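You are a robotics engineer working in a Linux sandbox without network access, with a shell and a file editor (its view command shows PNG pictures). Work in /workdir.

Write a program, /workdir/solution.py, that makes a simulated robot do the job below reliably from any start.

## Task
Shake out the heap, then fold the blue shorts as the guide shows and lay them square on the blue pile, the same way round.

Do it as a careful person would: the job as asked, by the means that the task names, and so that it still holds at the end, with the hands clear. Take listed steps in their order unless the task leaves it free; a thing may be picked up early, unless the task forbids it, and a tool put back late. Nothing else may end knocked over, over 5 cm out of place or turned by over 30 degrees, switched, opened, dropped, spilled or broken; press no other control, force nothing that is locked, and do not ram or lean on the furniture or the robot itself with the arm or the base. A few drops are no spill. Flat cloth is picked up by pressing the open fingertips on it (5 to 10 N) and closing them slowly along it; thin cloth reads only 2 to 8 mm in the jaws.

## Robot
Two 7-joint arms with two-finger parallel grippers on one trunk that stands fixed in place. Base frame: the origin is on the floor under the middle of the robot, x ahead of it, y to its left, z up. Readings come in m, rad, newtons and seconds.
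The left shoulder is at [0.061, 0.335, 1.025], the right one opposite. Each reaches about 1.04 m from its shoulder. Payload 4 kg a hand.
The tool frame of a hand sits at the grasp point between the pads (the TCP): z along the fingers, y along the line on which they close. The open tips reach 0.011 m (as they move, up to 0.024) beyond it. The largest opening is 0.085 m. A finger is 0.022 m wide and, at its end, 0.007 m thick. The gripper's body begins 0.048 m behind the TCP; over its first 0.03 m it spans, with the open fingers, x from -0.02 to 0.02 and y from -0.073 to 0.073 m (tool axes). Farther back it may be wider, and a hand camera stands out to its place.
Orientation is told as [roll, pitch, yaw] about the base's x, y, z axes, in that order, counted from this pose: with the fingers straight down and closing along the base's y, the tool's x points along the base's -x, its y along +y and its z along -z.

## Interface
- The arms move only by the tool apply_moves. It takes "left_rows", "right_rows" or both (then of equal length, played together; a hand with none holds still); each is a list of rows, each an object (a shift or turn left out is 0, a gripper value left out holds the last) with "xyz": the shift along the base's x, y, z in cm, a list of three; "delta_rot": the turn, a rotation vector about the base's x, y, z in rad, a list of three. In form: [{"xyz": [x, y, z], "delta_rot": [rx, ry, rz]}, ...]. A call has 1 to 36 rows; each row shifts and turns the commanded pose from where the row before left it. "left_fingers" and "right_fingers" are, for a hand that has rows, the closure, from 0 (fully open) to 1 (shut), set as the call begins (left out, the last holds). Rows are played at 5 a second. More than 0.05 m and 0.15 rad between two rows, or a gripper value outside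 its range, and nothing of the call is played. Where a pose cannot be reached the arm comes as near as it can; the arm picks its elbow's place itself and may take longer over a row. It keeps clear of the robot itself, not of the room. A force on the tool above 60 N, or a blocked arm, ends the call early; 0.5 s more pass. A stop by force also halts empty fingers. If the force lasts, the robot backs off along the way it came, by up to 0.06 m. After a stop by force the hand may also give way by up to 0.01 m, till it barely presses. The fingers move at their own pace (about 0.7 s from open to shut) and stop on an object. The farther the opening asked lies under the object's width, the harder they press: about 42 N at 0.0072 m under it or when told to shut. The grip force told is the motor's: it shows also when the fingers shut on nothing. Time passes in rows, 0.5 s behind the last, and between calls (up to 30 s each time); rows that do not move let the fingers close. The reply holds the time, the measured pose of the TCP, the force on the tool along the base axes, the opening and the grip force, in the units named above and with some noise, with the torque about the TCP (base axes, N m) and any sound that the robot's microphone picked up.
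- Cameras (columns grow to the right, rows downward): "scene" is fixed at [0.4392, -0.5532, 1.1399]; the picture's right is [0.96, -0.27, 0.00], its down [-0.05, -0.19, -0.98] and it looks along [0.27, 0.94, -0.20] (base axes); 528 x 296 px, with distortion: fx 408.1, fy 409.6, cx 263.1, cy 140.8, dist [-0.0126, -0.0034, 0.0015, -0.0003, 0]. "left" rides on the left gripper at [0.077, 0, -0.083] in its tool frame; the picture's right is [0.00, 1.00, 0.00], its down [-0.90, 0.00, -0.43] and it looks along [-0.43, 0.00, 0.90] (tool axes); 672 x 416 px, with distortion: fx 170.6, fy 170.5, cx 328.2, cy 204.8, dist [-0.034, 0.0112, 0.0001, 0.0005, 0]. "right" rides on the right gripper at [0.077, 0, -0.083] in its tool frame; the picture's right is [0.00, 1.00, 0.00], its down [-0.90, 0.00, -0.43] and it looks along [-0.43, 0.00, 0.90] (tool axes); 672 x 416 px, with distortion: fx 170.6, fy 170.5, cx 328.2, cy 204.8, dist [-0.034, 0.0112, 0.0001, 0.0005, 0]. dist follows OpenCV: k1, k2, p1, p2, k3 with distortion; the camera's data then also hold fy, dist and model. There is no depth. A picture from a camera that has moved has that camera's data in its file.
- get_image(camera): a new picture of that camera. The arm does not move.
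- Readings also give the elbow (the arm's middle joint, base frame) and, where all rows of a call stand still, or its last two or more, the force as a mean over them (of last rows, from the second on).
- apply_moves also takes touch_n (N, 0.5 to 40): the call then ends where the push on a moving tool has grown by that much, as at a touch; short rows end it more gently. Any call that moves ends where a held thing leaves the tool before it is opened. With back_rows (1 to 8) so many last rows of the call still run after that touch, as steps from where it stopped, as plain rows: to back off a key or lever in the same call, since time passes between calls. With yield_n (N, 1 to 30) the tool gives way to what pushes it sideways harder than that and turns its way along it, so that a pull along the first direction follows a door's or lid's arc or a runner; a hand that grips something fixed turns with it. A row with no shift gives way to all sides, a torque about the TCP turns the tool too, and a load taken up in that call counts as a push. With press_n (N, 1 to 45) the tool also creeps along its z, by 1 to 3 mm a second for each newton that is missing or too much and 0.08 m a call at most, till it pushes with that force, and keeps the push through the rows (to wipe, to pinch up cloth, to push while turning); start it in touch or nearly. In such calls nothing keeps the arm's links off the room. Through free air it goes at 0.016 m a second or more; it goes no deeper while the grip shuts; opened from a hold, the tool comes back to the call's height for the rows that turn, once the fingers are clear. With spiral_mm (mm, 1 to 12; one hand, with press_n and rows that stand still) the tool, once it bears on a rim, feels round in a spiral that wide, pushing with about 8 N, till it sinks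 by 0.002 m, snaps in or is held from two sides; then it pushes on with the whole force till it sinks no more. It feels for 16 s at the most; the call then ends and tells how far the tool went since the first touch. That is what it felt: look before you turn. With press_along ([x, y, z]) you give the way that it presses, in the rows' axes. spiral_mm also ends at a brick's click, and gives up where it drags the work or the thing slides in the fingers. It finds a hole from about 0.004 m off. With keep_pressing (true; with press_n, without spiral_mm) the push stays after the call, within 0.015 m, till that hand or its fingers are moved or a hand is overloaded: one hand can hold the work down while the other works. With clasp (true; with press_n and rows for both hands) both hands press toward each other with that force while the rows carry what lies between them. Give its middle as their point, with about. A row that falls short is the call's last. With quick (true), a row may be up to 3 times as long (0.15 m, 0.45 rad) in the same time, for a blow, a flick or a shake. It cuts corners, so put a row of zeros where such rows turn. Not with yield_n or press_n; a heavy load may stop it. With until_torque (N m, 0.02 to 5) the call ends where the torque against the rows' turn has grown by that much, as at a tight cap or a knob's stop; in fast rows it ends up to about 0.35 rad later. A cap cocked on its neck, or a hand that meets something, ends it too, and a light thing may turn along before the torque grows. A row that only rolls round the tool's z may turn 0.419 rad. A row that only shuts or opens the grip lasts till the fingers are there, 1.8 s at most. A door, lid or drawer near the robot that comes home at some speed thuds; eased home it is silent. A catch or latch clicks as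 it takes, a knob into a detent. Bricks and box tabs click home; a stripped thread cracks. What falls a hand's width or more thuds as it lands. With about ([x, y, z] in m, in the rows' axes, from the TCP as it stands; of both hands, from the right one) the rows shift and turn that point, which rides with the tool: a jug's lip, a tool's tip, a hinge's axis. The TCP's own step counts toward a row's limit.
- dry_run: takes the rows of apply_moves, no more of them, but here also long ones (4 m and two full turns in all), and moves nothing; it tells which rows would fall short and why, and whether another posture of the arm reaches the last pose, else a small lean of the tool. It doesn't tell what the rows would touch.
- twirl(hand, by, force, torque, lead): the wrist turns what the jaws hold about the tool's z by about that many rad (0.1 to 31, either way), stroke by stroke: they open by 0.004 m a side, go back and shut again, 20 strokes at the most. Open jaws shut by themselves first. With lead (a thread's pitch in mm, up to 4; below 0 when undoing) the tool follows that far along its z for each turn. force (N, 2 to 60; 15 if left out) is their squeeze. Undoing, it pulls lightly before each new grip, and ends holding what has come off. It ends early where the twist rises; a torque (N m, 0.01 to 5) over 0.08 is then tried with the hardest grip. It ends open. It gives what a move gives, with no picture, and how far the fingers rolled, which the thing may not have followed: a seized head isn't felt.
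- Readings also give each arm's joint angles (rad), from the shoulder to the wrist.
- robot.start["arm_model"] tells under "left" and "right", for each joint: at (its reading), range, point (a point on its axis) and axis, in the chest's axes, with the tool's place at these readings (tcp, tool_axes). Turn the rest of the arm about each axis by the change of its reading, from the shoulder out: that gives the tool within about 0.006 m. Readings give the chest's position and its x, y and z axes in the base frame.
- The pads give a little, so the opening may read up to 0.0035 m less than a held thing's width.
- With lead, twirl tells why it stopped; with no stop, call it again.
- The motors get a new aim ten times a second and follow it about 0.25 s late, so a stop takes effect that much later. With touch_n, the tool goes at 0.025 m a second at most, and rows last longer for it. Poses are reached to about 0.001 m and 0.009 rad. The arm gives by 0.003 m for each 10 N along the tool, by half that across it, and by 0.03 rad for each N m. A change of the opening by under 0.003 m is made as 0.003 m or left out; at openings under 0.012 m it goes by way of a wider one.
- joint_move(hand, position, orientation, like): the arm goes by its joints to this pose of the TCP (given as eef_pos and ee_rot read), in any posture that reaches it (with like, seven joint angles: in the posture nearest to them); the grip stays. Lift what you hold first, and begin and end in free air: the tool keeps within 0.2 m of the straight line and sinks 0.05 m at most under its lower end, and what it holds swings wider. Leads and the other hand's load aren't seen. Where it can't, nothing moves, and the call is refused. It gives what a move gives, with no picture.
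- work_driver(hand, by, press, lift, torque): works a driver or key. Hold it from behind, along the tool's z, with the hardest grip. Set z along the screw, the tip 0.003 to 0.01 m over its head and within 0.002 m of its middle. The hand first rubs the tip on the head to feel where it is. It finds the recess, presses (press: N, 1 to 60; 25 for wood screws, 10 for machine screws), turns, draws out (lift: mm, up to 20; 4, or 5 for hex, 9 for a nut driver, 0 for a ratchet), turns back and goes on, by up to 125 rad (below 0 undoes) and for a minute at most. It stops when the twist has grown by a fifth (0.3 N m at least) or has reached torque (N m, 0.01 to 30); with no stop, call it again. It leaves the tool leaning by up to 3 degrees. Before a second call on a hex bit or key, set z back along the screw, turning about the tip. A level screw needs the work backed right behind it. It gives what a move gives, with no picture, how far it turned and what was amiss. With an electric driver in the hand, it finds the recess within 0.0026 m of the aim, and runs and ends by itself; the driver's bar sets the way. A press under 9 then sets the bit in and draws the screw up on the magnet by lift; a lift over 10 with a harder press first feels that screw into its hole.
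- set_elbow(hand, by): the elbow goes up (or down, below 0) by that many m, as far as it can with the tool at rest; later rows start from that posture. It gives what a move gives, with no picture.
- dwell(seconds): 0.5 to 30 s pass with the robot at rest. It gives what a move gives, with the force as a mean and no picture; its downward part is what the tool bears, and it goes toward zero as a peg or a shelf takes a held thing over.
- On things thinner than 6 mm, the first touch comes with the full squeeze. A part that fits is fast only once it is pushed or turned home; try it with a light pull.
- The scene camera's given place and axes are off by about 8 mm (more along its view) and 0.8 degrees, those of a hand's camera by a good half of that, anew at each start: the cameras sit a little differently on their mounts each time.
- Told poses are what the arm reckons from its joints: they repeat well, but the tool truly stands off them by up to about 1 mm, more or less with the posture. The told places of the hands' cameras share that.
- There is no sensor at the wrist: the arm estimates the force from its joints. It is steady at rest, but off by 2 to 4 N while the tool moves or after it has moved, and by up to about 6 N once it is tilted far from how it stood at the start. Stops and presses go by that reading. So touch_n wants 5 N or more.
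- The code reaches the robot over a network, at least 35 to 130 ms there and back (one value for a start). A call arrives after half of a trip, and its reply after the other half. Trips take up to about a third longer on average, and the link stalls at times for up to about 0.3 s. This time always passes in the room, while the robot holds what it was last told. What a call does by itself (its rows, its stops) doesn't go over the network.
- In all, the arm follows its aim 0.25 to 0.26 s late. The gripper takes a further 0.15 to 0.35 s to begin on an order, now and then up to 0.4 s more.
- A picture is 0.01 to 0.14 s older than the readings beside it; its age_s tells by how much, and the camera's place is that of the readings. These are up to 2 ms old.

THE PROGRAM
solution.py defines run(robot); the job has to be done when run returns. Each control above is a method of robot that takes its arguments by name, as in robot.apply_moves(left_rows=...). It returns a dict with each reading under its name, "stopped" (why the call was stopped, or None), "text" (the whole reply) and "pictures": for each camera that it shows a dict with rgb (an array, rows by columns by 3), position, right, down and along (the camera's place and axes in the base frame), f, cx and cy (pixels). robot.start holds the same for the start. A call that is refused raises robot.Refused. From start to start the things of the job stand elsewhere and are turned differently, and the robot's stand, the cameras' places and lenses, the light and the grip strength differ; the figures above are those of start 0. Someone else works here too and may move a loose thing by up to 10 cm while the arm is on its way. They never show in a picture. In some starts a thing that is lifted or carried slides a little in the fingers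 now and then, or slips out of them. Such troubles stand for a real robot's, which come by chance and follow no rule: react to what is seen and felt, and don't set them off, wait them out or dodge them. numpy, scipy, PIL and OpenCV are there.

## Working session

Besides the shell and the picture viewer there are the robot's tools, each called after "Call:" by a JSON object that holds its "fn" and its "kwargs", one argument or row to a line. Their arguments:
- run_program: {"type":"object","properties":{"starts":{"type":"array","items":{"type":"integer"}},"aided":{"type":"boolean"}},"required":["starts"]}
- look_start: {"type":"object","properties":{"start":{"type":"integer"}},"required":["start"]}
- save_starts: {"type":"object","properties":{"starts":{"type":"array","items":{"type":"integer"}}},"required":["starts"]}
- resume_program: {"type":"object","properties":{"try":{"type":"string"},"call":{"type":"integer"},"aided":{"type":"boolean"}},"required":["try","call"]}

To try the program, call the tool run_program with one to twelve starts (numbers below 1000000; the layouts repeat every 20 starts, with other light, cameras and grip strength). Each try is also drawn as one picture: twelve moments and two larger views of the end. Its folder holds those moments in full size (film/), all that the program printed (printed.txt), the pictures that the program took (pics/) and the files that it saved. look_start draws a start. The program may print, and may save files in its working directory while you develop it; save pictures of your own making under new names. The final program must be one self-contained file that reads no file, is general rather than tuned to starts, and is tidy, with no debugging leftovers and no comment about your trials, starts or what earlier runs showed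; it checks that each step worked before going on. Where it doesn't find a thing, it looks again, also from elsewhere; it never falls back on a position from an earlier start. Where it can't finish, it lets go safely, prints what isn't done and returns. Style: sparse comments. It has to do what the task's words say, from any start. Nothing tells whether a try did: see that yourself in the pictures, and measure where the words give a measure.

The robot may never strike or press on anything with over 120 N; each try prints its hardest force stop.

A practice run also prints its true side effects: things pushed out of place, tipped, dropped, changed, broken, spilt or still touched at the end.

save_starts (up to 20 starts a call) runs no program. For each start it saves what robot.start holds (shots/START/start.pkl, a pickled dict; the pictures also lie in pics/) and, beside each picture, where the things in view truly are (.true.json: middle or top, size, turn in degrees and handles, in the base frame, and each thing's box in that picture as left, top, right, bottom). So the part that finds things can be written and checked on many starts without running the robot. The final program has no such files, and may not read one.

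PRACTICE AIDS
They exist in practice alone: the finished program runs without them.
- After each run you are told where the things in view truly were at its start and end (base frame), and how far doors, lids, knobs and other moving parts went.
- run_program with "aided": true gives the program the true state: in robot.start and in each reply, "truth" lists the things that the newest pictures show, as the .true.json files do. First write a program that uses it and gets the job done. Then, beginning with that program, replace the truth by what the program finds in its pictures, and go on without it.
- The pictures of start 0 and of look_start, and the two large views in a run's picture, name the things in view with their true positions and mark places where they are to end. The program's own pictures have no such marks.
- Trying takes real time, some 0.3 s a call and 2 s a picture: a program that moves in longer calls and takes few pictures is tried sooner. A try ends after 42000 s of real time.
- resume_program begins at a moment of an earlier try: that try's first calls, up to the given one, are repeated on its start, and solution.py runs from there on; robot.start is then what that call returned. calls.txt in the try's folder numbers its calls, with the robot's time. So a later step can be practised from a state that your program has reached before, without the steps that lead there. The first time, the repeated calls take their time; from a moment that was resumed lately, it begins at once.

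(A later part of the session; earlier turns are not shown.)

Call:
{"fn": "run_program", "kwargs": {
  "starts": [0,1,2,3,4,5,6,8,9,13,14,19],
  "aided": true
}}

```text
start 0: the program ran to its end; ended at 73 s after 27 calls; force stops 0; side effects: none; picture: runs/008_start0/film.png
truly, at the start (base frame, m): blue shorts middle [0.641, 0.435, 0.767], its own corners (two of the hem, then the upper outer ends) [[0.619, 0.484, 0.736], [0.604, 0.354, 0.736], [0.617, 0.365, 0.763], [0.591, 0.42, 0.737]], the middle of its top edge [0.672, 0.358, 0.803], 21% lying open; folded blue shorts middle [0.688, -0.013, 0.759], turned -66.0 degrees; folded blue shorts middle [0.669, -0.005, 0.743], turned -67.0 degrees
truly, at the end (base frame, m): blue shorts middle [0.777, -0.49, 0.744], its own corners (two of the hem, then the upper outer ends) [[0.784, -0.738, 0.756], [0.872, -0.179, 0.755], [0.558, -0.378, 0.744], [0.677, -0.719, 0.752]], the middle of its top edge [0.62, -0.554, 0.736], 58% lying open; folded blue shorts middle [0.688, -0.013, 0.759], turned -66.0 degrees; folded blue shorts middle [0.669, -0.005, 0.743], turned -67.0 degrees
3] F [-1.6, 1.2, -1.5] w 0.0851 g 0.1 q [0.54, 1.04, -1.4, 1.02, 1.44, 1.42, -0.96]
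    right [0.7747, -0.5903, 1.0406] F [-0.8, -1.1, -0.6] w 0.0049 g 42.2 q [2.41, -0.81, 2.34, 1.03, 0.75, 0.92, -0.35]
    own [[0.788, -0.62, 0.901], [0.564, -0.319, 0.736], [0.706, -0.42, 0.737], [0.774, -0.669, 0.779]] neck [0.766, -0.536, 0.736] open 0.27 top 1.042
    tip [ 0.556 -0.304] [ 0.86 -0.5 ]
  hover t=50.1 real=1025 stop: None
    left [0.5641, -0.3089, 0.7627] F [-0.4, -0.1, -0.6] w 0.0604 g 0.3 q [0.7, 1.47, -1.25, 0.68, 1.59, 1.15, -0.88]
    right [0.7746, -0.5905, 1.0406] F [-0.2, -2.5, -0.9] w 0.0049 g 41.4 q [2.41, -0.81, 2.34, 1.03, 0.75, 0.92, -0.35]
    own [[0.788, -0.62, 0.901], [0.566, -0.322, 0.736], [0.706, -0.42, 0.737], [0.771, -0.664, 0.778]] neck [0.766, -0.536, 0.736] open 0.27 top 1.042
  pressed t=51.1 real=1047 stop: None
    left [0.5644, -0.3089, 0.7582] F [-1.1, -0.5, 1.4] w 0.0604 g 0.7 q [0.7, 1.47, -1.24, 0.68, 1.59, 1.14, -0.88]
    right [0.7745, -0.5905, 1.0408] F [-0.3, -2.2, -1.1] w 0.0049 g 42.0 q [2.41, -0.81, 2.34, 1.03, 0.75, 0.92, -0.35]
    own [[0.787, -0.62, 0.901], [0.566, -0.322, 0.736], [0.706, -0.42, 0.737], [0.771, -0.664, 0.778]] neck [0.766, -0.536, 0.736] open 0.27 top 1.042
  pinched t=54.4 real=1119 stop: None
    left [0.5672, -0.3091, 0.7626] F [0.7, 1.5, 7.5] w 0.0034 g 41.9 q [0.7, 1.47, -1.23, 0.67, 1.58, 1.14, -0.88]
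    right [0.7745, -0.5903, 1.0409] F [-0.5, -2.3, -0.9] w 0.0049 g 42.0 q [2.41, -0.81, 2.34, 1.03, 0.75, 0.92, -0.35]
    own [[0.787, -0.62, 0.901], [0.58, -0.316, 0.736], [0.706, -0.42, 0.737], [0.771, -0.664, 0.778]] neck [0.766, -0.536, 0.736] open 0.26 top 1.042
both t=60.2 real=1289 stop: None
    left [0.5169, -0.1673, 1.1615] F [0.1, -3.3, -1.5] w 0.0034 g 42.2 q [0.07, 0.81, -1.6, 1.46, 1.48, 1.04, -0.9]
    right [0.5195, -0.693, 1.1695] F [0.0, 0.7, -1.6] w 0.0049 g 41.7 q [1.32, -0.21, 1.83, 1.77, 0.59, 0.46, -0.47]
    own [[0.526, -0.727, 1.041], [0.535, -0.186, 1.144], [0.52, -0.392, 0.799], [0.554, -0.724, 0.909]] neck [0.536, -0.558, 0.855] open 0.14 top 1.18
survey t=73.2 real=1521 stop: None
    left [0.5497, 0.1209, 0.9998] F [0.0, 0.6, -1.9] w 0.0456 g 0.0 q [-0.38, 0.88, -1.57, 1.64, 1.15, 1.3, -0.87]
    right [0.4996, -0.4496, 1.099] F [0.1, -1.0, 0.6] w 0.0847 g 0.0 q [2.14, -0.11, 2.47, 1.66, -0.05, 1.06, 0.35]
    own [[0.784, -0.738, 0.756], [0.872, -0.179, 0.755], [0.558, -0.378, 0.744], [0.677, -0.719, 0.752]] neck [0.62, -0.554, 0.736] open 0.58 top 0.795

start 1: the program ran to its end; ended at 63 s after 31 calls; force stops 1, the hardest at 66 N; side effects: none; picture: runs/008_start1/film.png
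truly, at the start (base frame, m): blue shorts middle [0.641, 0.435, 0.767], its own corners (two of the hem, then the upper outer ends) [[0.62, 0.484, 0.736], [0.604, 0.354, 0.736], [0.617, 0.365, 0.763], [0.591, 0.42, 0.737]], the middle of its top edge [0.672, 0.358, 0.803], 21% lying open; folded blue shorts middle [0.639, -0.03, 0.759], turned -91.0 degrees; folded blue shorts middle [0.628, -0.035, 0.743], turned -92.0 degrees
truly, at the end (base frame, m): blue shorts middle [0.711, 0.529, 0.755], its own corners (two of the hem, then the upper outer ends) [[0.551, 0.381, 0.736], [0.747, 0.617, 0.803], [0.777, 0.661, 0.743], [0.607, 0.475, 0.739]], the middle of its top edge [0.677, 0.568, 0.743], 34% lying open; folded blue shorts middle [0.639, -0.03, 0.759], turned -91.0 degrees; folded blue shorts middle [0.628, -0.035, 0.743], turned -92.0 degrees
[-3.05, -1.15, -1.77, 1.27, 1.47, -1.01, -2.25]
    right [0.5562, 0.3193, 0.9371] F [0.0, 1.1, -1.2] w 0.0 g 15.1 q [0.81, 0.91, -0.27, 1.06, 0.48, 0.52, -0.4]
    own [[0.551, 0.381, 0.736], [0.747, 0.617, 0.803], [0.777, 0.661, 0.743], [0.607, 0.475, 0.739]] neck [0.677, 0.568, 0.743] open 0.34 top 0.809
    EXTRA 46.4 ['stops so far: 1, the hardest at 66 N']
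  pressed t=46.4 real=809 stop: None
    left [0.7726, 0.6431, 0.9308] F [-1.7, -2.7, 0.0] w 0.0605 g 0.1 q [-3.05, -1.15, -1.8, 1.28, 1.48, -0.98, -2.24]
    right [0.5562, 0.3193, 0.937] F [0.0, 1.1, -1.1] w 0.0 g 15.2 q [0.81, 0.91, -0.27, 1.06, 0.48, 0.52, -0.4]
    own [[0.551, 0.381, 0.736], [0.747, 0.617, 0.803], [0.777, 0.661, 0.743], [0.607, 0.475, 0.739]] neck [0.677, 0.568, 0.743] open 0.34 top 0.809
    EXTRA 48.0 ['stops so far: 1, the hardest at 66 N']
  pinched t=48.0 real=811 stop: None
    left [0.7727, 0.6428, 0.9297] F [-0.8, -3.1, 0.5] w 0.0 g 15.5 q [-3.05, -1.15, -1.8, 1.28, 1.48, -0.98, -2.23]
    right [0.5562, 0.3193, 0.9371] F [0.0, 1.1, -1.2] w 0.0 g 14.8 q [0.81, 0.91, -0.27, 1.06, 0.48, 0.52, -0.4]
    own [[0.551, 0.381, 0.736], [0.747, 0.617, 0.803], [0.777, 0.661, 0.743], [0.607, 0.475, 0.739]] neck [0.677, 0.568, 0.743] open 0.34 top 0.809
    EXTRA 50.2 ['left hand out of reach, approached as far as the arm can: row 4 (row 4: joint 1 at its end (1 is at the shoulder); short by 0.009 m and 0.0 rad)', 'stops so far: 1, the hardest at 66 N']
both t=50.2 real=813 stop: None
    left [0.7735, 0.6496, 0.9707] F [-2.4, -2.0, 0.5] w 0.0 g 15.7 q [-3.06, -1.21, -1.57, 1.2, 1.4, -1.18, -2.35]
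    right [0.5771, 0.0078, 0.9909] F [-1.6, 0.6, -1.2] w 0.0 g 14.8 q [0.86, 0.4, 0.25, 1.86, 0.58, 0.18, -0.78]
    own [[0.551, 0.381, 0.736], [0.747, 0.617, 0.803], [0.777, 0.661, 0.743], [0.607, 0.475, 0.739]] neck [0.677, 0.568, 0.743] open 0.34 top 0.809
    EXTRA 58.6 ['stops so far: 1, the hardest at 66 N']
    EXTRA 60.0 ['stops so far: 1, the hardest at 66 N']
    EXTRA 61.3 ['stops so far: 1, the hardest at 66 N']
    EXTRA 63.4 ['stops so far: 1, the hardest at 66 N']
survey t=63.4 real=825 stop: None
    left [0.5507, 0.12, 1.0005] F [-1.8, -1.0, 0.7] w 0.0452 g 0.1 q [-1.98, -1.03, -1.3, 1.64, 1.83, -1.58, -2.15]
    right [0.4998, -0.45, 1.0994] F [-0.5, -0.6, -0.2] w 0.0853 g 0.2 q [0.01, 0.09, 0.39, 1.66, -0.18, 1.07, 0.44]
    own [[0.551, 0.381, 0.736], [0.747, 0.617, 0.803], [0.777, 0.661, 0.743], [0.607, 0.475, 0.739]] neck [0.677, 0.568, 0.743] open 0.34 top 0.809

start 2: the program ran to its end; ended at 70 s after 27 calls; force stops 0; side effects: none; picture: runs/008_start2/film.png
truly, at the start (base frame, m): blue shorts middle [0.641, 0.435, 0.767], its own corners (two of the hem, then the upper outer ends) [[0.62, 0.484, 0.736], [0.604, 0.354, 0.736], [0.617, 0.365, 0.763], [0.591, 0.42, 0.737]], the middle of its top edge [0.672, 0.358, 0.803], 21% lying open; folded blue shorts middle [0.668, 0.08, 0.759], turned -83.0 degrees; folded blue shorts middle [0.659, 0.079, 0.743], turned -84.0 degrees
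truly, at the end (base frame, m): blue shorts middle [0.751, -0.513, 0.744], its own corners (two of the hem, then the upper outer ends) [[0.761, -0.77, 0.721], [0.857, -0.149, 0.767], [0.606, -0.408, 0.736], [0.647, -0.75, 0.75]], the middle of its top edge [0.582, -0.583, 0.737], 61% lying open; folded blue shorts middle [0.668, 0.08, 0.759], turned -83.0 degrees; folded blue shorts middle [0.659, 0.079, 0.743], turned -84.0 degrees
.4996, -0.2404, 1.0208] F [-2.3, -1.7, -0.3] w 0.0852 g 0.0 q [1.18, 0.72, 0.42, 1.05, -0.15, 0.94, -0.26]
    right [0.7741, -0.5905, 1.0738] F [-0.9, 2.4, -0.8] w 0.0092 g 24.5 q [0.04, 0.82, 1.02, 0.96, -0.93, 1.09, 0.44]
    own [[0.73, -0.598, 0.925], [0.691, -0.296, 0.754], [0.65, -0.498, 0.737], [0.713, -0.593, 0.807]] neck [0.691, -0.546, 0.783] open 0.21 top 1.072
    tip [ 0.712 -0.292] [ 0.24 -0.97]
  hover t=51.3 real=983 stop: None
    left [0.7113, -0.2927, 0.761] F [-2.3, -1.1, 1.2] w 0.0605 g 0.0 q [0.44, 1.46, -0.6, 0.67, -0.24, 0.39, 1.1]
    right [0.7748, -0.5903, 1.0739] F [-1.1, -0.5, 0.1] w 0.0092 g 25.3 q [0.04, 0.83, 1.02, 0.94, -0.92, 1.11, 0.43]
    own [[0.73, -0.598, 0.925], [0.691, -0.296, 0.754], [0.65, -0.498, 0.737], [0.713, -0.593, 0.808]] neck [0.691, -0.546, 0.783] open 0.21 top 1.072
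  pressed t=52.2 real=1000 stop: None
    left [0.7113, -0.2931, 0.7576] F [-1.2, 0.0, 1.1] w 0.0605 g 0.0 q [0.44, 1.46, -0.6, 0.66, -0.24, 0.39, 1.1]
    right [0.7749, -0.5902, 1.074] F [-1.1, -0.5, 0.2] w 0.0092 g 24.6 q [0.04, 0.83, 1.02, 0.94, -0.92, 1.11, 0.43]
    own [[0.731, -0.598, 0.925], [0.691, -0.295, 0.753], [0.65, -0.498, 0.737], [0.714, -0.595, 0.807]] neck [0.691, -0.546, 0.783] open 0.21 top 1.072
  pinched t=54.4 real=1042 stop: None
    left [0.7112, -0.2936, 0.7584] F [-4.4, 0.8, 7.1] w 0.0023 g 30.9 q [0.44, 1.47, -0.62, 0.67, -0.24, 0.39, 1.13]
    right [0.7746, -0.5901, 1.0742] F [-1.1, -0.4, 0.1] w 0.0092 g 24.6 q [0.04, 0.83, 1.02, 0.94, -0.92, 1.11, 0.43]
    own [[0.73, -0.598, 0.925], [0.709, -0.287, 0.75], [0.65, -0.498, 0.737], [0.713, -0.594, 0.808]] neck [0.691, -0.546, 0.783] open 0.21 top 1.072
both t=60.3 real=1190 stop: None
    left [0.5199, -0.1493, 1.1662] F [-1.2, -2.6, -1.4] w 0.0023 g 31.3 q [0.94, 0.28, 0.19, 1.51, -0.16, 0.47, 0.14]
    right [0.5203, -0.7089, 1.1692] F [-0.2, 2.2, -0.7] w 0.0088 g 23.9 q [0.4, 0.26, 1.38, 1.74, -0.8, 0.55, 0.7]
    own [[0.5, -0.754, 1.018], [0.515, -0.144, 1.158], [0.475, -0.409, 0.788], [0.529, -0.734, 0.896]] neck [0.509, -0.577, 0.842] open 0.19 top 1.185
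survey t=69.5 real=1353 stop: None
    left [0.5493, 0.1204, 0.9995] F [1.0, -1.1, 0.2] w 0.0449 g 0.0 q [0.6, 0.34, 0.27, 1.67, -0.16, 0.8, 0.14]
    right [0.5, -0.4509, 1.1] F [-0.2, 0.0, -1.8] w 0.0848 g 0.0 q [0.58, 0.15, 1.1, 1.66, -0.33, 1.12, 0.59]
    own [[0.761, -0.77, 0.721], [0.857, -0.149, 0.767], [0.606, -0.408, 0.736], [0.647, -0.75, 0.75]] neck [0.582, -0.583, 0.737] open 0.61 top 0.788

start 3: the program ran to its end; ended at 70 s after 27 calls; force stops 0; side effects: none; picture: runs/008_start3/film.png
truly, at the start (base frame, m): blue shorts middle [0.641, 0.435, 0.767], its own corners (two of the hem, then the upper outer ends) [[0.619, 0.484, 0.736], [0.604, 0.354, 0.736], [0.617, 0.365, 0.763], [0.591, 0.42, 0.737]], the middle of its top edge [0.672, 0.358, 0.803], 21% lying open; folded blue shorts middle [0.653, -0.045, 0.759], turned -97.0 degrees; folded blue shorts middle [0.642, -0.041, 0.743], turned -98.0 degrees
truly, at the end (base frame, m): blue shorts middle [0.797, -0.398, 0.745], its own corners (two of the hem, then the upper outer ends) [[0.871, -0.697, 0.752], [0.683, -0.174, 0.79], [0.743, -0.143, 0.756], [0.632, -0.434, 0.737]], the middle of its top edge [0.709, -0.318, 0.736], 52% lying open; folded blue shorts middle [0.653, -0.045, 0.759], turned -97.0 degrees; folded blue shorts middle [0.642, -0.041, 0.743], turned -98.0 degrees
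15] F [0.3, -0.2, 0.7] w 0.0852 g 0.1 q [1.04, 0.7, 0.1, 1.04, 0.14, 0.94, -0.43]
    right [0.7742, -0.5904, 1.0518] F [-1.1, 1.0, -1.1] w 0.0044 g 21.1 q [2.38, -0.84, 2.22, 1.01, 0.85, 0.98, -0.39]
    own [[0.782, -0.592, 1.023], [0.619, -0.308, 0.736], [0.682, -0.278, 0.736], [0.697, -0.599, 0.742]] neck [0.724, -0.421, 0.736] open 0.26 top 1.054
    tip [ 0.58  -0.252] [ 0.53 -0.85]
  hover t=50.4 real=956 stop: None
    left [0.5864, -0.2615, 0.7614] F [0.5, -1.1, 1.8] w 0.0601 g 0.1 q [0.78, 1.25, -0.13, 0.65, 0.08, 0.92, 0.16]
    right [0.7743, -0.5903, 1.0518] F [-1.2, 0.9, -0.5] w 0.0044 g 20.9 q [2.38, -0.84, 2.22, 1.01, 0.85, 0.98, -0.39]
    own [[0.782, -0.592, 1.023], [0.619, -0.307, 0.736], [0.683, -0.278, 0.736], [0.697, -0.599, 0.742]] neck [0.724, -0.421, 0.736] open 0.26 top 1.054
  pressed t=51.3 real=971 stop: None
    left [0.5866, -0.2619, 0.7584] F [1.0, 0.5, 2.2] w 0.0601 g 0.3 q [0.78, 1.26, -0.13, 0.66, 0.08, 0.92, 0.16]
    right [0.7743, -0.5903, 1.0518] F [-1.2, 0.9, -0.5] w 0.0044 g 21.1 q [2.38, -0.84, 2.22, 1.01, 0.85, 0.98, -0.39]
    own [[0.782, -0.592, 1.023], [0.619, -0.307, 0.736], [0.683, -0.278, 0.736], [0.697, -0.599, 0.742]] neck [0.724, -0.421, 0.736] open 0.26 top 1.054
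  pinched t=53.7 real=1029 stop: None
    left [0.5881, -0.2628, 0.7622] F [2.7, -0.5, 6.0] w 0.0048 g 20.8 q [0.79, 1.25, -0.13, 0.66, 0.08, 0.91, 0.15]
    right [0.7742, -0.5903, 1.0519] F [-1.2, 0.8, -0.6] w 0.0048 g 21.1 q [2.38, -0.84, 2.22, 1.01, 0.85, 0.98, -0.39]
    own [[0.782, -0.592, 1.023], [0.618, -0.307, 0.736], [0.682, -0.278, 0.737], [0.697, -0.599, 0.742]] neck [0.724, -0.421, 0.736] open 0.25 top 1.054
both t=59.1 real=1161 stop: None
    left [0.5192, -0.1617, 1.1646] F [0.5, -4.2, -0.3] w 0.0048 g 21.0 q [0.73, 0.31, -0.12, 1.48, 0.07, 0.46, -0.04]
    right [0.5207, -0.6962, 1.1698] F [-2.1, 4.2, 1.5] w 0.0052 g 20.9 q [1.34, -0.22, 1.85, 1.76, 0.58, 0.46, -0.46]
    own [[0.535, -0.705, 1.145], [0.502, -0.179, 0.944], [0.572, -0.158, 0.99], [0.493, -0.45, 0.856]] neck [0.506, -0.308, 0.923] open 0.17 top 1.185
survey t=69.7 real=1365 stop: None
    left [0.5493, 0.1202, 1.0008] F [1.1, -0.2, 1.2] w 0.0449 g 0.1 q [0.33, 0.34, -0.08, 1.66, 0.03, 0.78, -0.01]
    right [0.4998, -0.4503, 1.0998] F [1.4, -0.2, 1.5] w 0.0848 g 0.0 q [2.27, -0.1, 2.63, 1.66, -0.08, 1.07, 0.4]
    own [[0.871, -0.697, 0.752], [0.683, -0.174, 0.79], [0.743, -0.143, 0.756], [0.632, -0.434, 0.737]] neck [0.709, -0.318, 0.736] open 0.52 top 0.794

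start 4: the program ran to its end; ended at 76 s after 27 calls; force stops 0; side effects: none; picture: runs/008_start4/film.png
truly, at the start (base frame, m): blue shorts middle [0.641, 0.435, 0.767], its own corners (two of the hem, then the upper outer ends) [[0.619, 0.484, 0.736], [0.604, 0.354, 0.736], [0.617, 0.365, 0.763], [0.591, 0.42, 0.737]], the middle of its top edge [0.672, 0.358, 0.803], 21% lying open; folded blue shorts middle [0.658, -0.049, 0.759], turned -99.0 degrees; folded blue shorts middle [0.649, -0.044, 0.743], turned -100.0 degrees
truly, at the end (base frame, m): blue shorts middle [0.763, -0.482, 0.748], its own corners (two of the hem, then the upper outer ends) [[0.902, -0.204, 0.736], [0.549, -0.579, 0.736], [0.866, -0.679, 0.784], [0.757, -0.532, 0.744]], the middle of its top edge [0.899, -0.654, 0.766], 58% lying open; folded blue shorts middle [0.658, -0.049, 0.759], turned -99.0 degrees; folded blue shorts middle [0.649, -0.044, 0.743], turned -100.0 degrees
 [0.5006, -0.2403, 1.0204] F [1.2, -1.6, 1.0] w 0.0851 g 0.1 q [1.08, 0.7, 0.19, 1.05, 0.06, 0.93, -0.39]
    right [0.7746, -0.5903, 0.9783] F [1.0, 2.1, 0.9] w 0.004 g 34.6 q [2.43, -0.84, 2.44, 1.16, 0.75, 0.75, -0.41]
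    own [[0.601, -0.299, 0.737], [0.558, -0.489, 0.737], [0.767, -0.586, 0.959], [0.726, -0.476, 0.819]] neck [0.788, -0.591, 0.955] open 0.28 top 0.97
    tip [ 0.552 -0.32 ] [ 0.72 -0.69]
  hover t=51.2 real=1033 stop: None
    left [0.5585, -0.326, 0.7636] F [1.3, -0.7, 1.6] w 0.0605 g 0.2 q [0.97, 1.25, 0.08, 0.69, 0.02, 0.77, -0.2]
    right [0.7746, -0.5905, 0.9782] F [1.3, 2.9, -0.8] w 0.004 g 34.8 q [2.43, -0.84, 2.44, 1.16, 0.75, 0.75, -0.41]
    own [[0.598, -0.304, 0.736], [0.558, -0.489, 0.737], [0.767, -0.586, 0.959], [0.724, -0.476, 0.82]] neck [0.788, -0.591, 0.955] open 0.28 top 0.97
  pressed t=52.1 real=1051 stop: None
    left [0.5583, -0.3261, 0.7596] F [0.2, -0.8, 0.9] w 0.0605 g 0.1 q [0.97, 1.26, 0.08, 0.69, 0.02, 0.76, -0.2]
    right [0.7746, -0.5904, 0.9782] F [1.2, 3.0, -0.7] w 0.004 g 34.9 q [2.43, -0.84, 2.44, 1.16, 0.75, 0.75, -0.41]
    own [[0.598, -0.304, 0.736], [0.558, -0.489, 0.737], [0.767, -0.586, 0.959], [0.724, -0.476, 0.82]] neck [0.788, -0.591, 0.955] open 0.28 top 0.97
  pinched t=55.0 real=1130 stop: None
    left [0.559, -0.3286, 0.7631] F [1.9, -2.2, 6.6] w 0.0055 g 26.5 q [0.97, 1.25, 0.07, 0.7, 0.02, 0.75, -0.2]
    right [0.7745, -0.5904, 0.9783] F [1.2, 3.0, -0.7] w 0.004 g 34.8 q [2.43, -0.84, 2.44, 1.16, 0.75, 0.75, -0.41]
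    own [[0.583, -0.324, 0.736], [0.558, -0.489, 0.737], [0.767, -0.586, 0.959], [0.727, -0.477, 0.818]] neck [0.788, -0.591, 0.956] open 0.28 top 0.97
both t=60.9 real=1296 stop: None
    left [0.5186, -0.1966, 1.1625] F [-0.4, -3.5, 0.5] w 0.0055 g 25.8 q [0.8, 0.37, -0.08, 1.39, 0.06, 0.5, -0.04]
    right [0.5204, -0.661, 1.1694] F [-0.8, 2.8, -0.3] w 0.004 g 34.8 q [1.17, -0.21, 1.61, 1.81, 0.61, 0.47, -0.5]
    own [[0.55, -0.204, 1.127], [0.547, -0.585, 0.736], [0.52, -0.658, 1.148], [0.486, -0.53, 1.036]] neck [0.538, -0.668, 1.15] open 0.2 top 1.182
survey t=75.7 real=1570 stop: None
    left [0.5514, 0.119, 0.9992] F [-0.2, -0.2, -0.4] w 0.0455 g 0.0 q [0.4, 0.35, 0.0, 1.65, -0.0, 0.79, 0.01]
    right [0.4998, -0.4508, 1.1001] F [-0.8, 0.5, -1.9] w 0.0851 g 0.1 q [1.69, -0.59, 1.38, 1.66, -2.44, -1.27, 2.8]
    own [[0.902, -0.204, 0.736], [0.549, -0.579, 0.736], [0.866, -0.679, 0.784], [0.757, -0.532, 0.744]] neck [0.899, -0.654, 0.766] open 0.58 top 0.793

start 5: the program ran to its end; ended at 69 s after 27 calls; force stops 0; side effects: none; picture: runs/008_start5/film.png
truly, at the start (base frame, m): blue shorts middle [0.641, 0.435, 0.767], its own corners (two of the hem, then the upper outer ends) [[0.619, 0.484, 0.736], [0.604, 0.354, 0.736], [0.617, 0.365, 0.763], [0.591, 0.42, 0.737]], the middle of its top edge [0.672, 0.358, 0.803], 21% lying open; folded blue shorts middle [0.667, 0.056, 0.759], turned -82.0 degrees; folded blue shorts middle [0.659, 0.055, 0.743], turned -83.0 degrees
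truly, at the end (base frame, m): blue shorts middle [0.728, -0.482, 0.744], its own corners (two of the hem, then the upper outer ends) [[0.856, -0.709, 0.752], [0.869, -0.145, 0.76], [0.504, -0.319, 0.741], [0.568, -0.66, 0.736]], the middle of its top edge [0.532, -0.504, 0.737], 66% lying open; folded blue shorts middle [0.667, 0.056, 0.759], turned -82.0 degrees; folded blue shorts middle [0.659, 0.055, 0.743], turned -83.0 degrees
2, 1.0198] F [-1.4, -0.1, 1.3] w 0.0853 g 0.0 q [1.12, 0.7, 0.27, 1.06, -0.0, 0.92, -0.35]
    right [0.7748, -0.5908, 1.0794] F [-1.0, 1.4, -0.5] w 0.0036 g 39.2 q [0.06, 0.84, 1.09, 0.95, -0.98, 1.13, 0.45]
    own [[0.787, -0.582, 1.024], [0.615, -0.288, 0.737], [0.641, -0.481, 0.742], [0.729, -0.605, 0.737]] neck [0.665, -0.482, 0.748] open 0.29 top 1.079
    tip [ 0.622 -0.278] [ 0.7  -0.71]
  hover t=48.9 real=966 stop: None
    left [0.6279, -0.2837, 0.7634] F [-1.2, -2.0, 0.6] w 0.0605 g 0.1 q [0.85, 1.26, 0.09, 0.67, -0.08, 0.73, -0.02]
    right [0.7745, -0.5909, 1.0795] F [-1.5, 0.7, -0.6] w 0.0036 g 39.1 q [0.05, 0.84, 1.09, 0.93, -0.97, 1.14, 0.44]
    own [[0.787, -0.582, 1.024], [0.615, -0.288, 0.737], [0.641, -0.481, 0.742], [0.729, -0.605, 0.737]] neck [0.665, -0.482, 0.748] open 0.29 top 1.079
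  pressed t=49.8 real=987 stop: None
    left [0.6279, -0.2841, 0.7583] F [-0.3, -1.2, 2.0] w 0.0605 g 0.0 q [0.85, 1.27, 0.09, 0.68, -0.08, 0.72, -0.02]
    right [0.7746, -0.5909, 1.0796] F [-1.4, 0.7, -0.6] w 0.0036 g 39.1 q [0.05, 0.84, 1.09, 0.93, -0.97, 1.14, 0.44]
    own [[0.787, -0.582, 1.025], [0.615, -0.287, 0.736], [0.641, -0.481, 0.742], [0.729, -0.605, 0.737]] neck [0.665, -0.482, 0.748] open 0.29 top 1.079
  pinched t=52.2 real=1037 stop: None
    left [0.6295, -0.2843, 0.7609] F [-0.4, 0.5, 7.2] w 0.004 g 26.3 q [0.85, 1.26, 0.08, 0.68, -0.08, 0.71, -0.02]
    right [0.7745, -0.5906, 1.0795] F [-1.4, 0.7, -0.5] w 0.0036 g 39.0 q [0.05, 0.84, 1.09, 0.93, -0.97, 1.14, 0.44]
    own [[0.787, -0.582, 1.024], [0.627, -0.284, 0.744], [0.641, -0.481, 0.742], [0.729, -0.605, 0.737]] neck [0.665, -0.482, 0.747] open 0.28 top 1.079
both t=58.6 real=1206 stop: None
    left [0.5189, -0.1477, 1.1624] F [-1.2, -3.4, 0.9] w 0.004 g 26.9 q [0.82, 0.28, 0.02, 1.53, -0.03, 0.44, 0.02]
    right [0.5212, -0.7117, 1.1701] F [-1.3, 2.7, -0.4] w 0.0036 g 38.9 q [0.4, 0.3, 1.43, 1.73, -0.87, 0.6, 0.74]
    own [[0.542, -0.715, 1.12], [0.521, -0.152, 1.146], [0.621, -0.339, 0.752], [0.605, -0.671, 0.797]] neck [0.623, -0.508, 0.779] open 0.2 top 1.18
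survey t=68.6 real=1362 stop: None
    left [0.5507, 0.12, 0.9999] F [0.4, -1.4, 0.7] w 0.0454 g 0.1 q [0.46, 0.34, 0.08, 1.66, -0.05, 0.79, 0.05]
    right [0.5007, -0.4501, 1.1008] F [-1.3, 0.0, -0.5] w 0.085 g 0.1 q [0.64, 0.16, 1.17, 1.66, -0.35, 1.12, 0.6]
    own [[0.856, -0.709, 0.752], [0.869, -0.145, 0.76], [0.504, -0.319, 0.741], [0.568, -0.66, 0.736]] neck [0.532, -0.504, 0.737] open 0.66 top 0.787

start 6: the program ran to its end; ended at 74 s after 27 calls; force stops 0; side effects: none; picture: runs/008_start6/film.png
truly, at the start (base frame, m): blue shorts middle [0.641, 0.435, 0.767], its own corners (two of the hem, then the upper outer ends) [[0.62, 0.484, 0.736], [0.604, 0.354, 0.736], [0.617, 0.365, 0.763], [0.591, 0.42, 0.737]], the middle of its top edge [0.672, 0.358, 0.803], 21% lying open; folded blue shorts middle [0.682, -0.024, 0.759], turned -81.0 degrees; folded blue shorts middle [0.673, -0.023, 0.743], turned -82.0 degrees
truly, at the end (base frame, m): blue shorts middle [0.789, -0.54, 0.751], its own corners (two of the hem, then the upper outer ends) [[0.647, -0.616, 0.736], [0.859, -0.267, 0.75], [0.838, -0.595, 0.785], [0.884, -0.659, 0.808]], the middle of its top edge [0.837, -0.684, 0.789], 42% lying open; folded blue shorts middle [0.682, -0.024, 0.759], turned -81.0 degrees; folded blue shorts middle [0.673, -0.023, 0.743], turned -82.0 degrees
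 left [0.5003, -0.2401, 1.0199] F [-1.3, 2.4, 0.7] w 0.0851 g 0.1 q [1.19, 0.72, 0.43, 1.05, -0.14, 0.94, -0.27]
    right [0.7741, -0.5899, 0.93] F [-0.7, 2.3, 0.3] w 0.0085 g 23.2 q [2.48, -0.85, 2.59, 1.23, 0.69, 0.61, -0.42]
    own [[0.694, -0.299, 0.741], [0.583, -0.385, 0.736], [0.756, -0.567, 0.85], [0.759, -0.58, 0.919]] neck [0.769, -0.593, 0.845] open 0.3 top 0.935
    tip [ 0.548 -0.36 ] [ 0.78 -0.62]
  hover t=49.3 real=1023 stop: None
    left [0.553, -0.3642, 0.7625] F [-0.9, 2.6, 1.7] w 0.0603 g 0.0 q [1.1, 1.28, 0.33, 0.7, -0.2, 0.65, -0.27]
    right [0.7742, -0.5899, 0.9299] F [-0.2, 2.6, -1.0] w 0.0085 g 23.7 q [2.48, -0.86, 2.59, 1.23, 0.69, 0.61, -0.42]
    own [[0.694, -0.299, 0.74], [0.585, -0.387, 0.736], [0.755, -0.567, 0.85], [0.759, -0.58, 0.919]] neck [0.769, -0.593, 0.845] open 0.3 top 0.935
  pressed t=50.3 real=1047 stop: None
    left [0.5531, -0.3642, 0.759] F [-0.4, 1.7, 1.7] w 0.0603 g 0.1 q [1.1, 1.29, 0.33, 0.7, -0.2, 0.64, -0.27]
    right [0.7742, -0.59, 0.9299] F [-0.2, 2.6, -1.0] w 0.0085 g 23.4 q [2.48, -0.86, 2.59, 1.23, 0.69, 0.61, -0.42]
    own [[0.694, -0.299, 0.74], [0.586, -0.388, 0.736], [0.755, -0.567, 0.85], [0.759, -0.58, 0.919]] neck [0.769, -0.593, 0.845] open 0.3 top 0.935
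  pinched t=55.8 real=1208 stop: None
    left [0.5562, -0.3638, 0.7618] F [1.3, 3.7, 6.7] w 0.0037 g 6.3 q [1.1, 1.29, 0.34, 0.7, -0.19, 0.64, -0.27]
    right [0.7741, -0.5899, 0.9301] F [0.1, 2.3, -1.1] w 0.0085 g 23.6 q [2.48, -0.86, 2.59, 1.23, 0.7, 0.61, -0.42]
    own [[0.694, -0.299, 0.74], [0.59, -0.394, 0.736], [0.755, -0.567, 0.85], [0.759, -0.58, 0.919]] neck [0.769, -0.593, 0.846] open 0.29 top 0.935
both t=62.8 real=1372 stop: None
    left [0.5177, -0.223, 1.1628] F [-1.0, 0.3, -0.7] w 0.0033 g 5.2 q [0.95, 0.41, 0.12, 1.34, -0.13, 0.51, 0.1]
    right [0.5209, -0.6373, 1.1701] F [-0.4, 3.8, -2.0] w 0.0081 g 23.2 q [1.0, -0.15, 1.47, 1.85, 0.44, 0.44, -0.35]
    own [[0.609, -0.624, 0.762], [0.535, -0.264, 1.128], [0.512, -0.595, 1.118], [0.512, -0.626, 1.154]] neck [0.521, -0.627, 1.104] open 0.18 top 1.182
survey t=73.9 real=1590 stop: None
    left [0.55, 0.1197, 1.0003] F [-0.5, 1.3, 0.1] w 0.0448 g 0.0 q [0.58, 0.34, 0.24, 1.67, -0.13, 0.79, 0.12]
    right [0.5001, -0.4491, 1.0995] F [-0.1, 1.7, 0.6] w 0.0851 g 0.0 q [1.66, -0.51, 1.46, 1.66, 0.59, 1.21, -0.25]
    own [[0.647, -0.616, 0.736], [0.859, -0.267, 0.75], [0.838, -0.595, 0.785], [0.884, -0.659, 0.808]] neck [0.837, -0.684, 0.789] open 0.42 top 0.809

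start 8: the program ran to its end; ended at 72 s after 27 calls; force stops 0; side effects: none; picture: runs/008_start8/film.png
truly, at the start (base frame, m): blue shorts middle [0.641, 0.435, 0.767], its own corners (two of the hem, then the upper outer ends) [[0.619, 0.484, 0.736], [0.604, 0.354, 0.736], [0.617, 0.365, 0.763], [0.591, 0.42, 0.737]], the middle of its top edge [0.672, 0.358, 0.803], 21% lying open; folded blue shorts middle [0.67, 0.033, 0.759], turned -88.0 degrees; folded blue shorts middle [0.659, 0.029, 0.743], turned -89.0 degrees
truly, at the end (base frame, m): blue shorts middle [0.781, -0.543, 0.747], its own corners (two of the hem, then the upper outer ends) [[0.862, -0.22, 0.753], [0.596, -0.632, 0.736], [0.847, -0.616, 0.783], [0.858, -0.608, 0.777]], the middle of its top edge [0.853, -0.706, 0.773], 54% lying open; folded blue shorts middle [0.67, 0.033, 0.759], turned -88.0 degrees; folded blue shorts middle [0.659, 0.029, 0.743], turned -89.0 degrees
-0.2395, 1.0205] F [1.0, 0.2, 0.4] w 0.0851 g 0.1 q [1.1, 0.7, 0.23, 1.06, 0.03, 0.92, -0.37]
    right [0.7738, -0.5907, 0.9101] F [0.0, 0.4, -2.0] w 0.0096 g 18.1 q [0.07, 0.95, 0.89, 1.27, -1.13, 0.75, 0.72]
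    own [[0.602, -0.292, 0.747], [0.573, -0.386, 0.736], [0.758, -0.561, 0.862], [0.771, -0.574, 0.881]] neck [0.764, -0.592, 0.823] open 0.27 top 0.916
    tip [ 0.594 -0.292] [ 0.82 -0.57]
  hover t=50.3 real=1065 stop: None
    left [0.6014, -0.2971, 0.7637] F [-0.4, -0.1, -0.9] w 0.0603 g 0.2 q [0.96, 1.25, 0.17, 0.72, -0.02, 0.72, -0.32]
    right [0.774, -0.5904, 0.9102] F [-0.6, 0.0, -1.7] w 0.0096 g 17.9 q [0.07, 0.95, 0.89, 1.27, -1.13, 0.75, 0.72]
    own [[0.602, -0.293, 0.747], [0.573, -0.386, 0.736], [0.758, -0.561, 0.862], [0.771, -0.573, 0.881]] neck [0.764, -0.592, 0.824] open 0.27 top 0.916
  pressed t=51.2 real=1081 stop: None
    left [0.6009, -0.2967, 0.7572] F [-0.4, 0.4, 0.0] w 0.0603 g 0.0 q [0.96, 1.26, 0.17, 0.72, -0.02, 0.71, -0.32]
    right [0.774, -0.5903, 0.9101] F [-0.7, 0.2, -1.8] w 0.0096 g 18.1 q [0.07, 0.95, 0.89, 1.27, -1.13, 0.75, 0.72]
    own [[0.601, -0.293, 0.746], [0.573, -0.386, 0.736], [0.758, -0.561, 0.862], [0.771, -0.573, 0.881]] neck [0.764, -0.592, 0.823] open 0.27 top 0.916
  pinched t=56.8 real=1226 stop: None
    left [0.6052, -0.2965, 0.7616] F [0.8, 3.2, 7.4] w 0.0044 g 7.1 q [0.95, 1.26, 0.17, 0.71, -0.02, 0.72, -0.31]
    right [0.7738, -0.5902, 0.9103] F [-0.9, 0.1, -1.6] w 0.0096 g 17.9 q [0.07, 0.95, 0.89, 1.27, -1.13, 0.75, 0.71]
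    own [[0.602, -0.293, 0.753], [0.574, -0.386, 0.736], [0.757, -0.562, 0.863], [0.771, -0.573, 0.881]] neck [0.763, -0.592, 0.824] open 0.27 top 0.916
both t=63.0 real=1366 stop: None
    left [0.5153, -0.2336, 1.1601] F [1.4, -0.9, -3.0] w 0.0044 g 7.3 q [0.85, 0.43, -0.06, 1.32, 0.06, 0.5, -0.05]
    right [0.5199, -0.6283, 1.169] F [0.1, 0.4, -3.0] w 0.0096 g 18.1 q [1.02, 0.17, 1.83, 1.86, -0.64, 0.5, 0.6]
    own [[0.516, -0.233, 1.151], [0.593, -0.632, 0.736], [0.521, -0.605, 1.109], [0.531, -0.615, 1.136]] neck [0.515, -0.652, 1.088] open 0.16 top 1.183
survey t=72.3 real=1553 stop: None
    left [0.55, 0.1203, 0.9998] F [0.3, 0.1, 0.1] w 0.0451 g 0.0 q [0.39, 0.34, -0.01, 1.66, 0.0, 0.79, 0.02]
    right [0.5007, -0.4503, 1.1] F [0.6, 0.2, -0.4] w 0.0847 g 0.0 q [0.71, 0.19, 1.29, 1.66, -0.41, 1.14, 0.66]
    own [[0.862, -0.22, 0.753], [0.596, -0.632, 0.736], [0.847, -0.616, 0.783], [0.858, -0.608, 0.777]] neck [0.853, -0.706, 0.773] open 0.54 top 0.802

start 9: the program ran to its end; ended at 70 s after 27 calls; force stops 0; side effects: none; picture: runs/008_start9/film.png
truly, at the start (base frame, m): blue shorts middle [0.641, 0.435, 0.767], its own corners (two of the hem, then the upper outer ends) [[0.619, 0.484, 0.736], [0.604, 0.354, 0.736], [0.617, 0.365, 0.763], [0.591, 0.42, 0.737]], the middle of its top edge [0.672, 0.358, 0.803], 21% lying open; folded blue shorts middle [0.662, -0.026, 0.759], turned -85.0 degrees; folded blue shorts middle [0.653, -0.028, 0.743], turned -86.0 degrees
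truly, at the end (base frame, m): blue shorts middle [0.806, -0.493, 0.747], its own corners (two of the hem, then the upper outer ends) [[0.893, -0.135, 0.761], [0.717, -0.627, 0.752], [0.845, -0.535, 0.788], [0.714, -0.398, 0.737]], the middle of its top edge [0.766, -0.48, 0.738], 46% lying open; folded blue shorts middle [0.662, -0.026, 0.759], turned -85.0 degrees; folded blue shorts middle [0.653, -0.028, 0.743], turned -86.0 degrees
.4998, -0.2407, 1.0201] F [2.5, 1.5, -2.4] w 0.0851 g 0.0 q [1.17, 0.71, 0.38, 1.05, -0.12, 0.93, -0.28]
    right [0.7755, -0.5907, 1.0646] F [1.5, 0.1, -2.5] w 0.0041 g 32.1 q [0.05, 0.83, 1.02, 0.98, -0.94, 1.08, 0.45]
    own [[0.548, -0.335, 0.749], [0.791, -0.506, 0.861], [0.754, -0.62, 0.875], [0.774, -0.44, 0.737]] neck [0.819, -0.484, 0.781] open 0.22 top 1.063
    tip [ 0.554 -0.342] [ 0.77 -0.63]
  hover t=48.8 real=1023 stop: None
    left [0.5596, -0.3466, 0.7637] F [2.1, -0.1, -2.5] w 0.0603 g 0.1 q [1.07, 1.27, 0.3, 0.69, -0.16, 0.7, -0.27]
    right [0.7757, -0.5906, 1.0645] F [1.9, -2.0, -3.5] w 0.0041 g 31.9 q [0.05, 0.83, 1.02, 0.98, -0.94, 1.08, 0.45]
    own [[0.548, -0.335, 0.749], [0.791, -0.506, 0.861], [0.754, -0.62, 0.874], [0.774, -0.44, 0.737]] neck [0.819, -0.483, 0.781] open 0.22 top 1.062
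  pressed t=49.8 real=1042 stop: None
    left [0.56, -0.3479, 0.7587] F [1.0, -0.7, 2.5] w 0.0603 g 0.5 q [1.07, 1.28, 0.3, 0.69, -0.16, 0.69, -0.28]
    right [0.7756, -0.5906, 1.0645] F [1.8, -2.1, -3.3] w 0.0041 g 32.4 q [0.05, 0.83, 1.02, 0.98, -0.94, 1.08, 0.45]
    own [[0.55, -0.338, 0.753], [0.791, -0.506, 0.861], [0.754, -0.62, 0.875], [0.774, -0.44, 0.737]] neck [0.819, -0.483, 0.781] open 0.22 top 1.062
  pinched t=55.4 real=1164 stop: None
    left [0.5643, -0.3455, 0.7607] F [1.9, 4.3, 7.2] w 0.0044 g 7.2 q [1.07, 1.28, 0.3, 0.7, -0.16, 0.68, -0.28]
    right [0.7753, -0.5903, 1.0645] F [3.0, -1.4, -2.0] w 0.0041 g 31.7 q [0.05, 0.83, 1.02, 0.98, -0.94, 1.08, 0.45]
    own [[0.552, -0.331, 0.738], [0.791, -0.506, 0.861], [0.754, -0.62, 0.875], [0.774, -0.44, 0.737]] neck [0.819, -0.483, 0.781] open 0.2 top 1.063
both t=61.1 real=1320 stop: None
    left [0.5157, -0.1568, 1.163] F [1.7, -4.5, -1.5] w 0.0044 g 7.8 q [0.92, 0.29, 0.13, 1.52, -0.09, 0.45, 0.08]
    right [0.519, -0.7032, 1.1681] F [1.1, 2.6, -0.7] w 0.0044 g 32.1 q [0.42, 0.24, 1.38, 1.75, -0.77, 0.55, 0.68]
    own [[0.513, -0.147, 1.135], [0.504, -0.631, 0.977], [0.496, -0.553, 1.112], [0.547, -0.43, 0.851]] neck [0.566, -0.487, 0.995] open 0.17 top 1.176
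survey t=70.3 real=1502 stop: None
    left [0.5499, 0.1211, 0.9999] F [0.9, -1.8, -1.2] w 0.0444 g 0.1 q [0.5, 0.34, 0.14, 1.67, -0.09, 0.79, 0.09]
    right [0.5, -0.4508, 1.1005] F [-0.2, -1.1, -0.7] w 0.0851 g 0.1 q [0.61, 0.16, 1.13, 1.66, -0.34, 1.12, 0.6]
    own [[0.893, -0.135, 0.761], [0.717, -0.627, 0.752], [0.845, -0.535, 0.788], [0.714, -0.398, 0.737]] neck [0.766, -0.48, 0.738] open 0.46 top 0.789

start 13: the program ran to its end; ended at 78 s after 27 calls; force stops 0; side effects: none; picture: runs/008_start13/film.png
truly, at the start (base frame, m): blue shorts middle [0.641, 0.435, 0.767], its own corners (two of the hem, then the upper outer ends) [[0.62, 0.484, 0.736], [0.604, 0.354, 0.736], [0.617, 0.365, 0.763], [0.591, 0.42, 0.737]], the middle of its top edge [0.672, 0.358, 0.803], 21% lying open; folded blue shorts middle [0.663, -0.04, 0.759], turned -89.0 degrees; folded blue shorts middle [0.652, -0.045, 0.743], turned -90.0 degrees
truly, at the end (base frame, m): blue shorts middle [0.807, -0.443, 0.749], its own corners (two of the hem, then the upper outer ends) [[0.738, -0.229, 0.74], [0.662, -0.685, 0.756], [0.754, -0.598, 0.76], [0.786, -0.265, 0.754]], the middle of its top edge [0.754, -0.412, 0.745], 44% lying open; folded blue shorts middle [0.663, -0.04, 0.759], turned -89.0 degrees; folded blue shorts middle [0.652, -0.045, 0.743], turned -90.0 degrees
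 [0.5006, -0.2406, 1.021] F [-0.2, -2.4, 0.7] w 0.0848 g 0.1 q [1.13, 0.71, 0.3, 1.04, -0.04, 0.94, -0.32]
    right [0.7744, -0.5912, 0.8954] F [-0.3, -0.1, -2.8] w 0.0047 g 36.9 q [2.53, -0.88, 2.7, 1.26, 0.62, 0.5, -0.39]
    own [[0.622, -0.41, 0.736], [0.627, -0.533, 0.736], [0.692, -0.596, 0.784], [0.588, -0.316, 0.743]] neck [0.643, -0.455, 0.764] open 0.26 top 0.901
    tip [ 0.666 -0.236] [ 0.33 -0.94]
  hover t=53.5 real=1073 stop: None
    left [0.6685, -0.2419, 0.7634] F [0.2, -3.2, 0.8] w 0.06 g 0.1 q [0.6, 1.3, -0.2, 0.65, -0.15, 0.75, 0.7]
    right [0.7745, -0.5909, 0.8953] F [-0.3, 0.0, -3.0] w 0.0047 g 36.6 q [2.53, -0.88, 2.7, 1.26, 0.62, 0.5, -0.39]
    own [[0.622, -0.41, 0.736], [0.627, -0.533, 0.736], [0.692, -0.596, 0.784], [0.586, -0.319, 0.74]] neck [0.643, -0.455, 0.765] open 0.26 top 0.901
  pressed t=54.5 real=1107 stop: None
    left [0.6686, -0.2426, 0.7596] F [0.6, -1.2, 4.1] w 0.06 g 0.4 q [0.6, 1.3, -0.2, 0.65, -0.15, 0.74, 0.7]
    right [0.7745, -0.5908, 0.8954] F [-0.3, 0.1, -2.9] w 0.0047 g 36.8 q [2.53, -0.88, 2.7, 1.26, 0.62, 0.5, -0.39]
    own [[0.622, -0.41, 0.736], [0.627, -0.533, 0.736], [0.692, -0.595, 0.784], [0.586, -0.318, 0.74]] neck [0.643, -0.455, 0.765] open 0.26 top 0.901
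  pinched t=57.5 real=1212 stop: None
    left [0.6723, -0.2432, 0.7652] F [1.7, -2.7, 9.1] w 0.0085 g 30.5 q [0.6, 1.3, -0.2, 0.65, -0.15, 0.74, 0.7]
    right [0.7744, -0.5907, 0.8955] F [-0.3, 0.0, -3.1] w 0.0047 g 36.7 q [2.53, -0.88, 2.7, 1.26, 0.63, 0.5, -0.39]
    own [[0.622, -0.41, 0.736], [0.627, -0.533, 0.736], [0.691, -0.595, 0.784], [0.594, -0.289, 0.742]] neck [0.642, -0.453, 0.765] open 0.26 top 0.901
both t=64.3 real=1378 stop: None
    left [0.5154, -0.2389, 1.1599] F [1.1, -3.2, -2.1] w 0.008 g 29.2 q [0.96, 0.44, 0.12, 1.3, -0.13, 0.52, 0.09]
    right [0.5212, -0.6194, 1.1708] F [-0.5, -0.8, -5.4] w 0.0047 g 36.5 q [1.63, 0.04, 2.3, 1.86, -0.29, 0.42, 0.31]
    own [[0.509, -0.216, 0.959], [0.494, -0.624, 0.909], [0.513, -0.606, 1.014], [0.517, -0.258, 1.058]] neck [0.518, -0.42, 1.01] open 0.17 top 1.182
survey t=77.4 real=1577 stop: None
    left [0.5506, 0.1197, 1.0006] F [-0.1, -1.9, 1.6] w 0.0452 g 0.2 q [0.59, 0.34, 0.26, 1.66, -0.14, 0.8, 0.13]
    right [0.4999, -0.4498, 1.0999] F [0.2, -0.8, -2.1] w 0.0848 g 0.0 q [2.19, -0.11, 2.53, 1.65, -0.07, 1.07, 0.38]
    own [[0.738, -0.229, 0.74], [0.662, -0.685, 0.756], [0.754, -0.598, 0.76], [0.786, -0.265, 0.754]] neck [0.754, -0.412, 0.745] open 0.44 top 0.789

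start 14: the program ran to its end; ended at 77 s after 27 calls; force stops 0; side effects: none; picture: runs/008_start14/film.png
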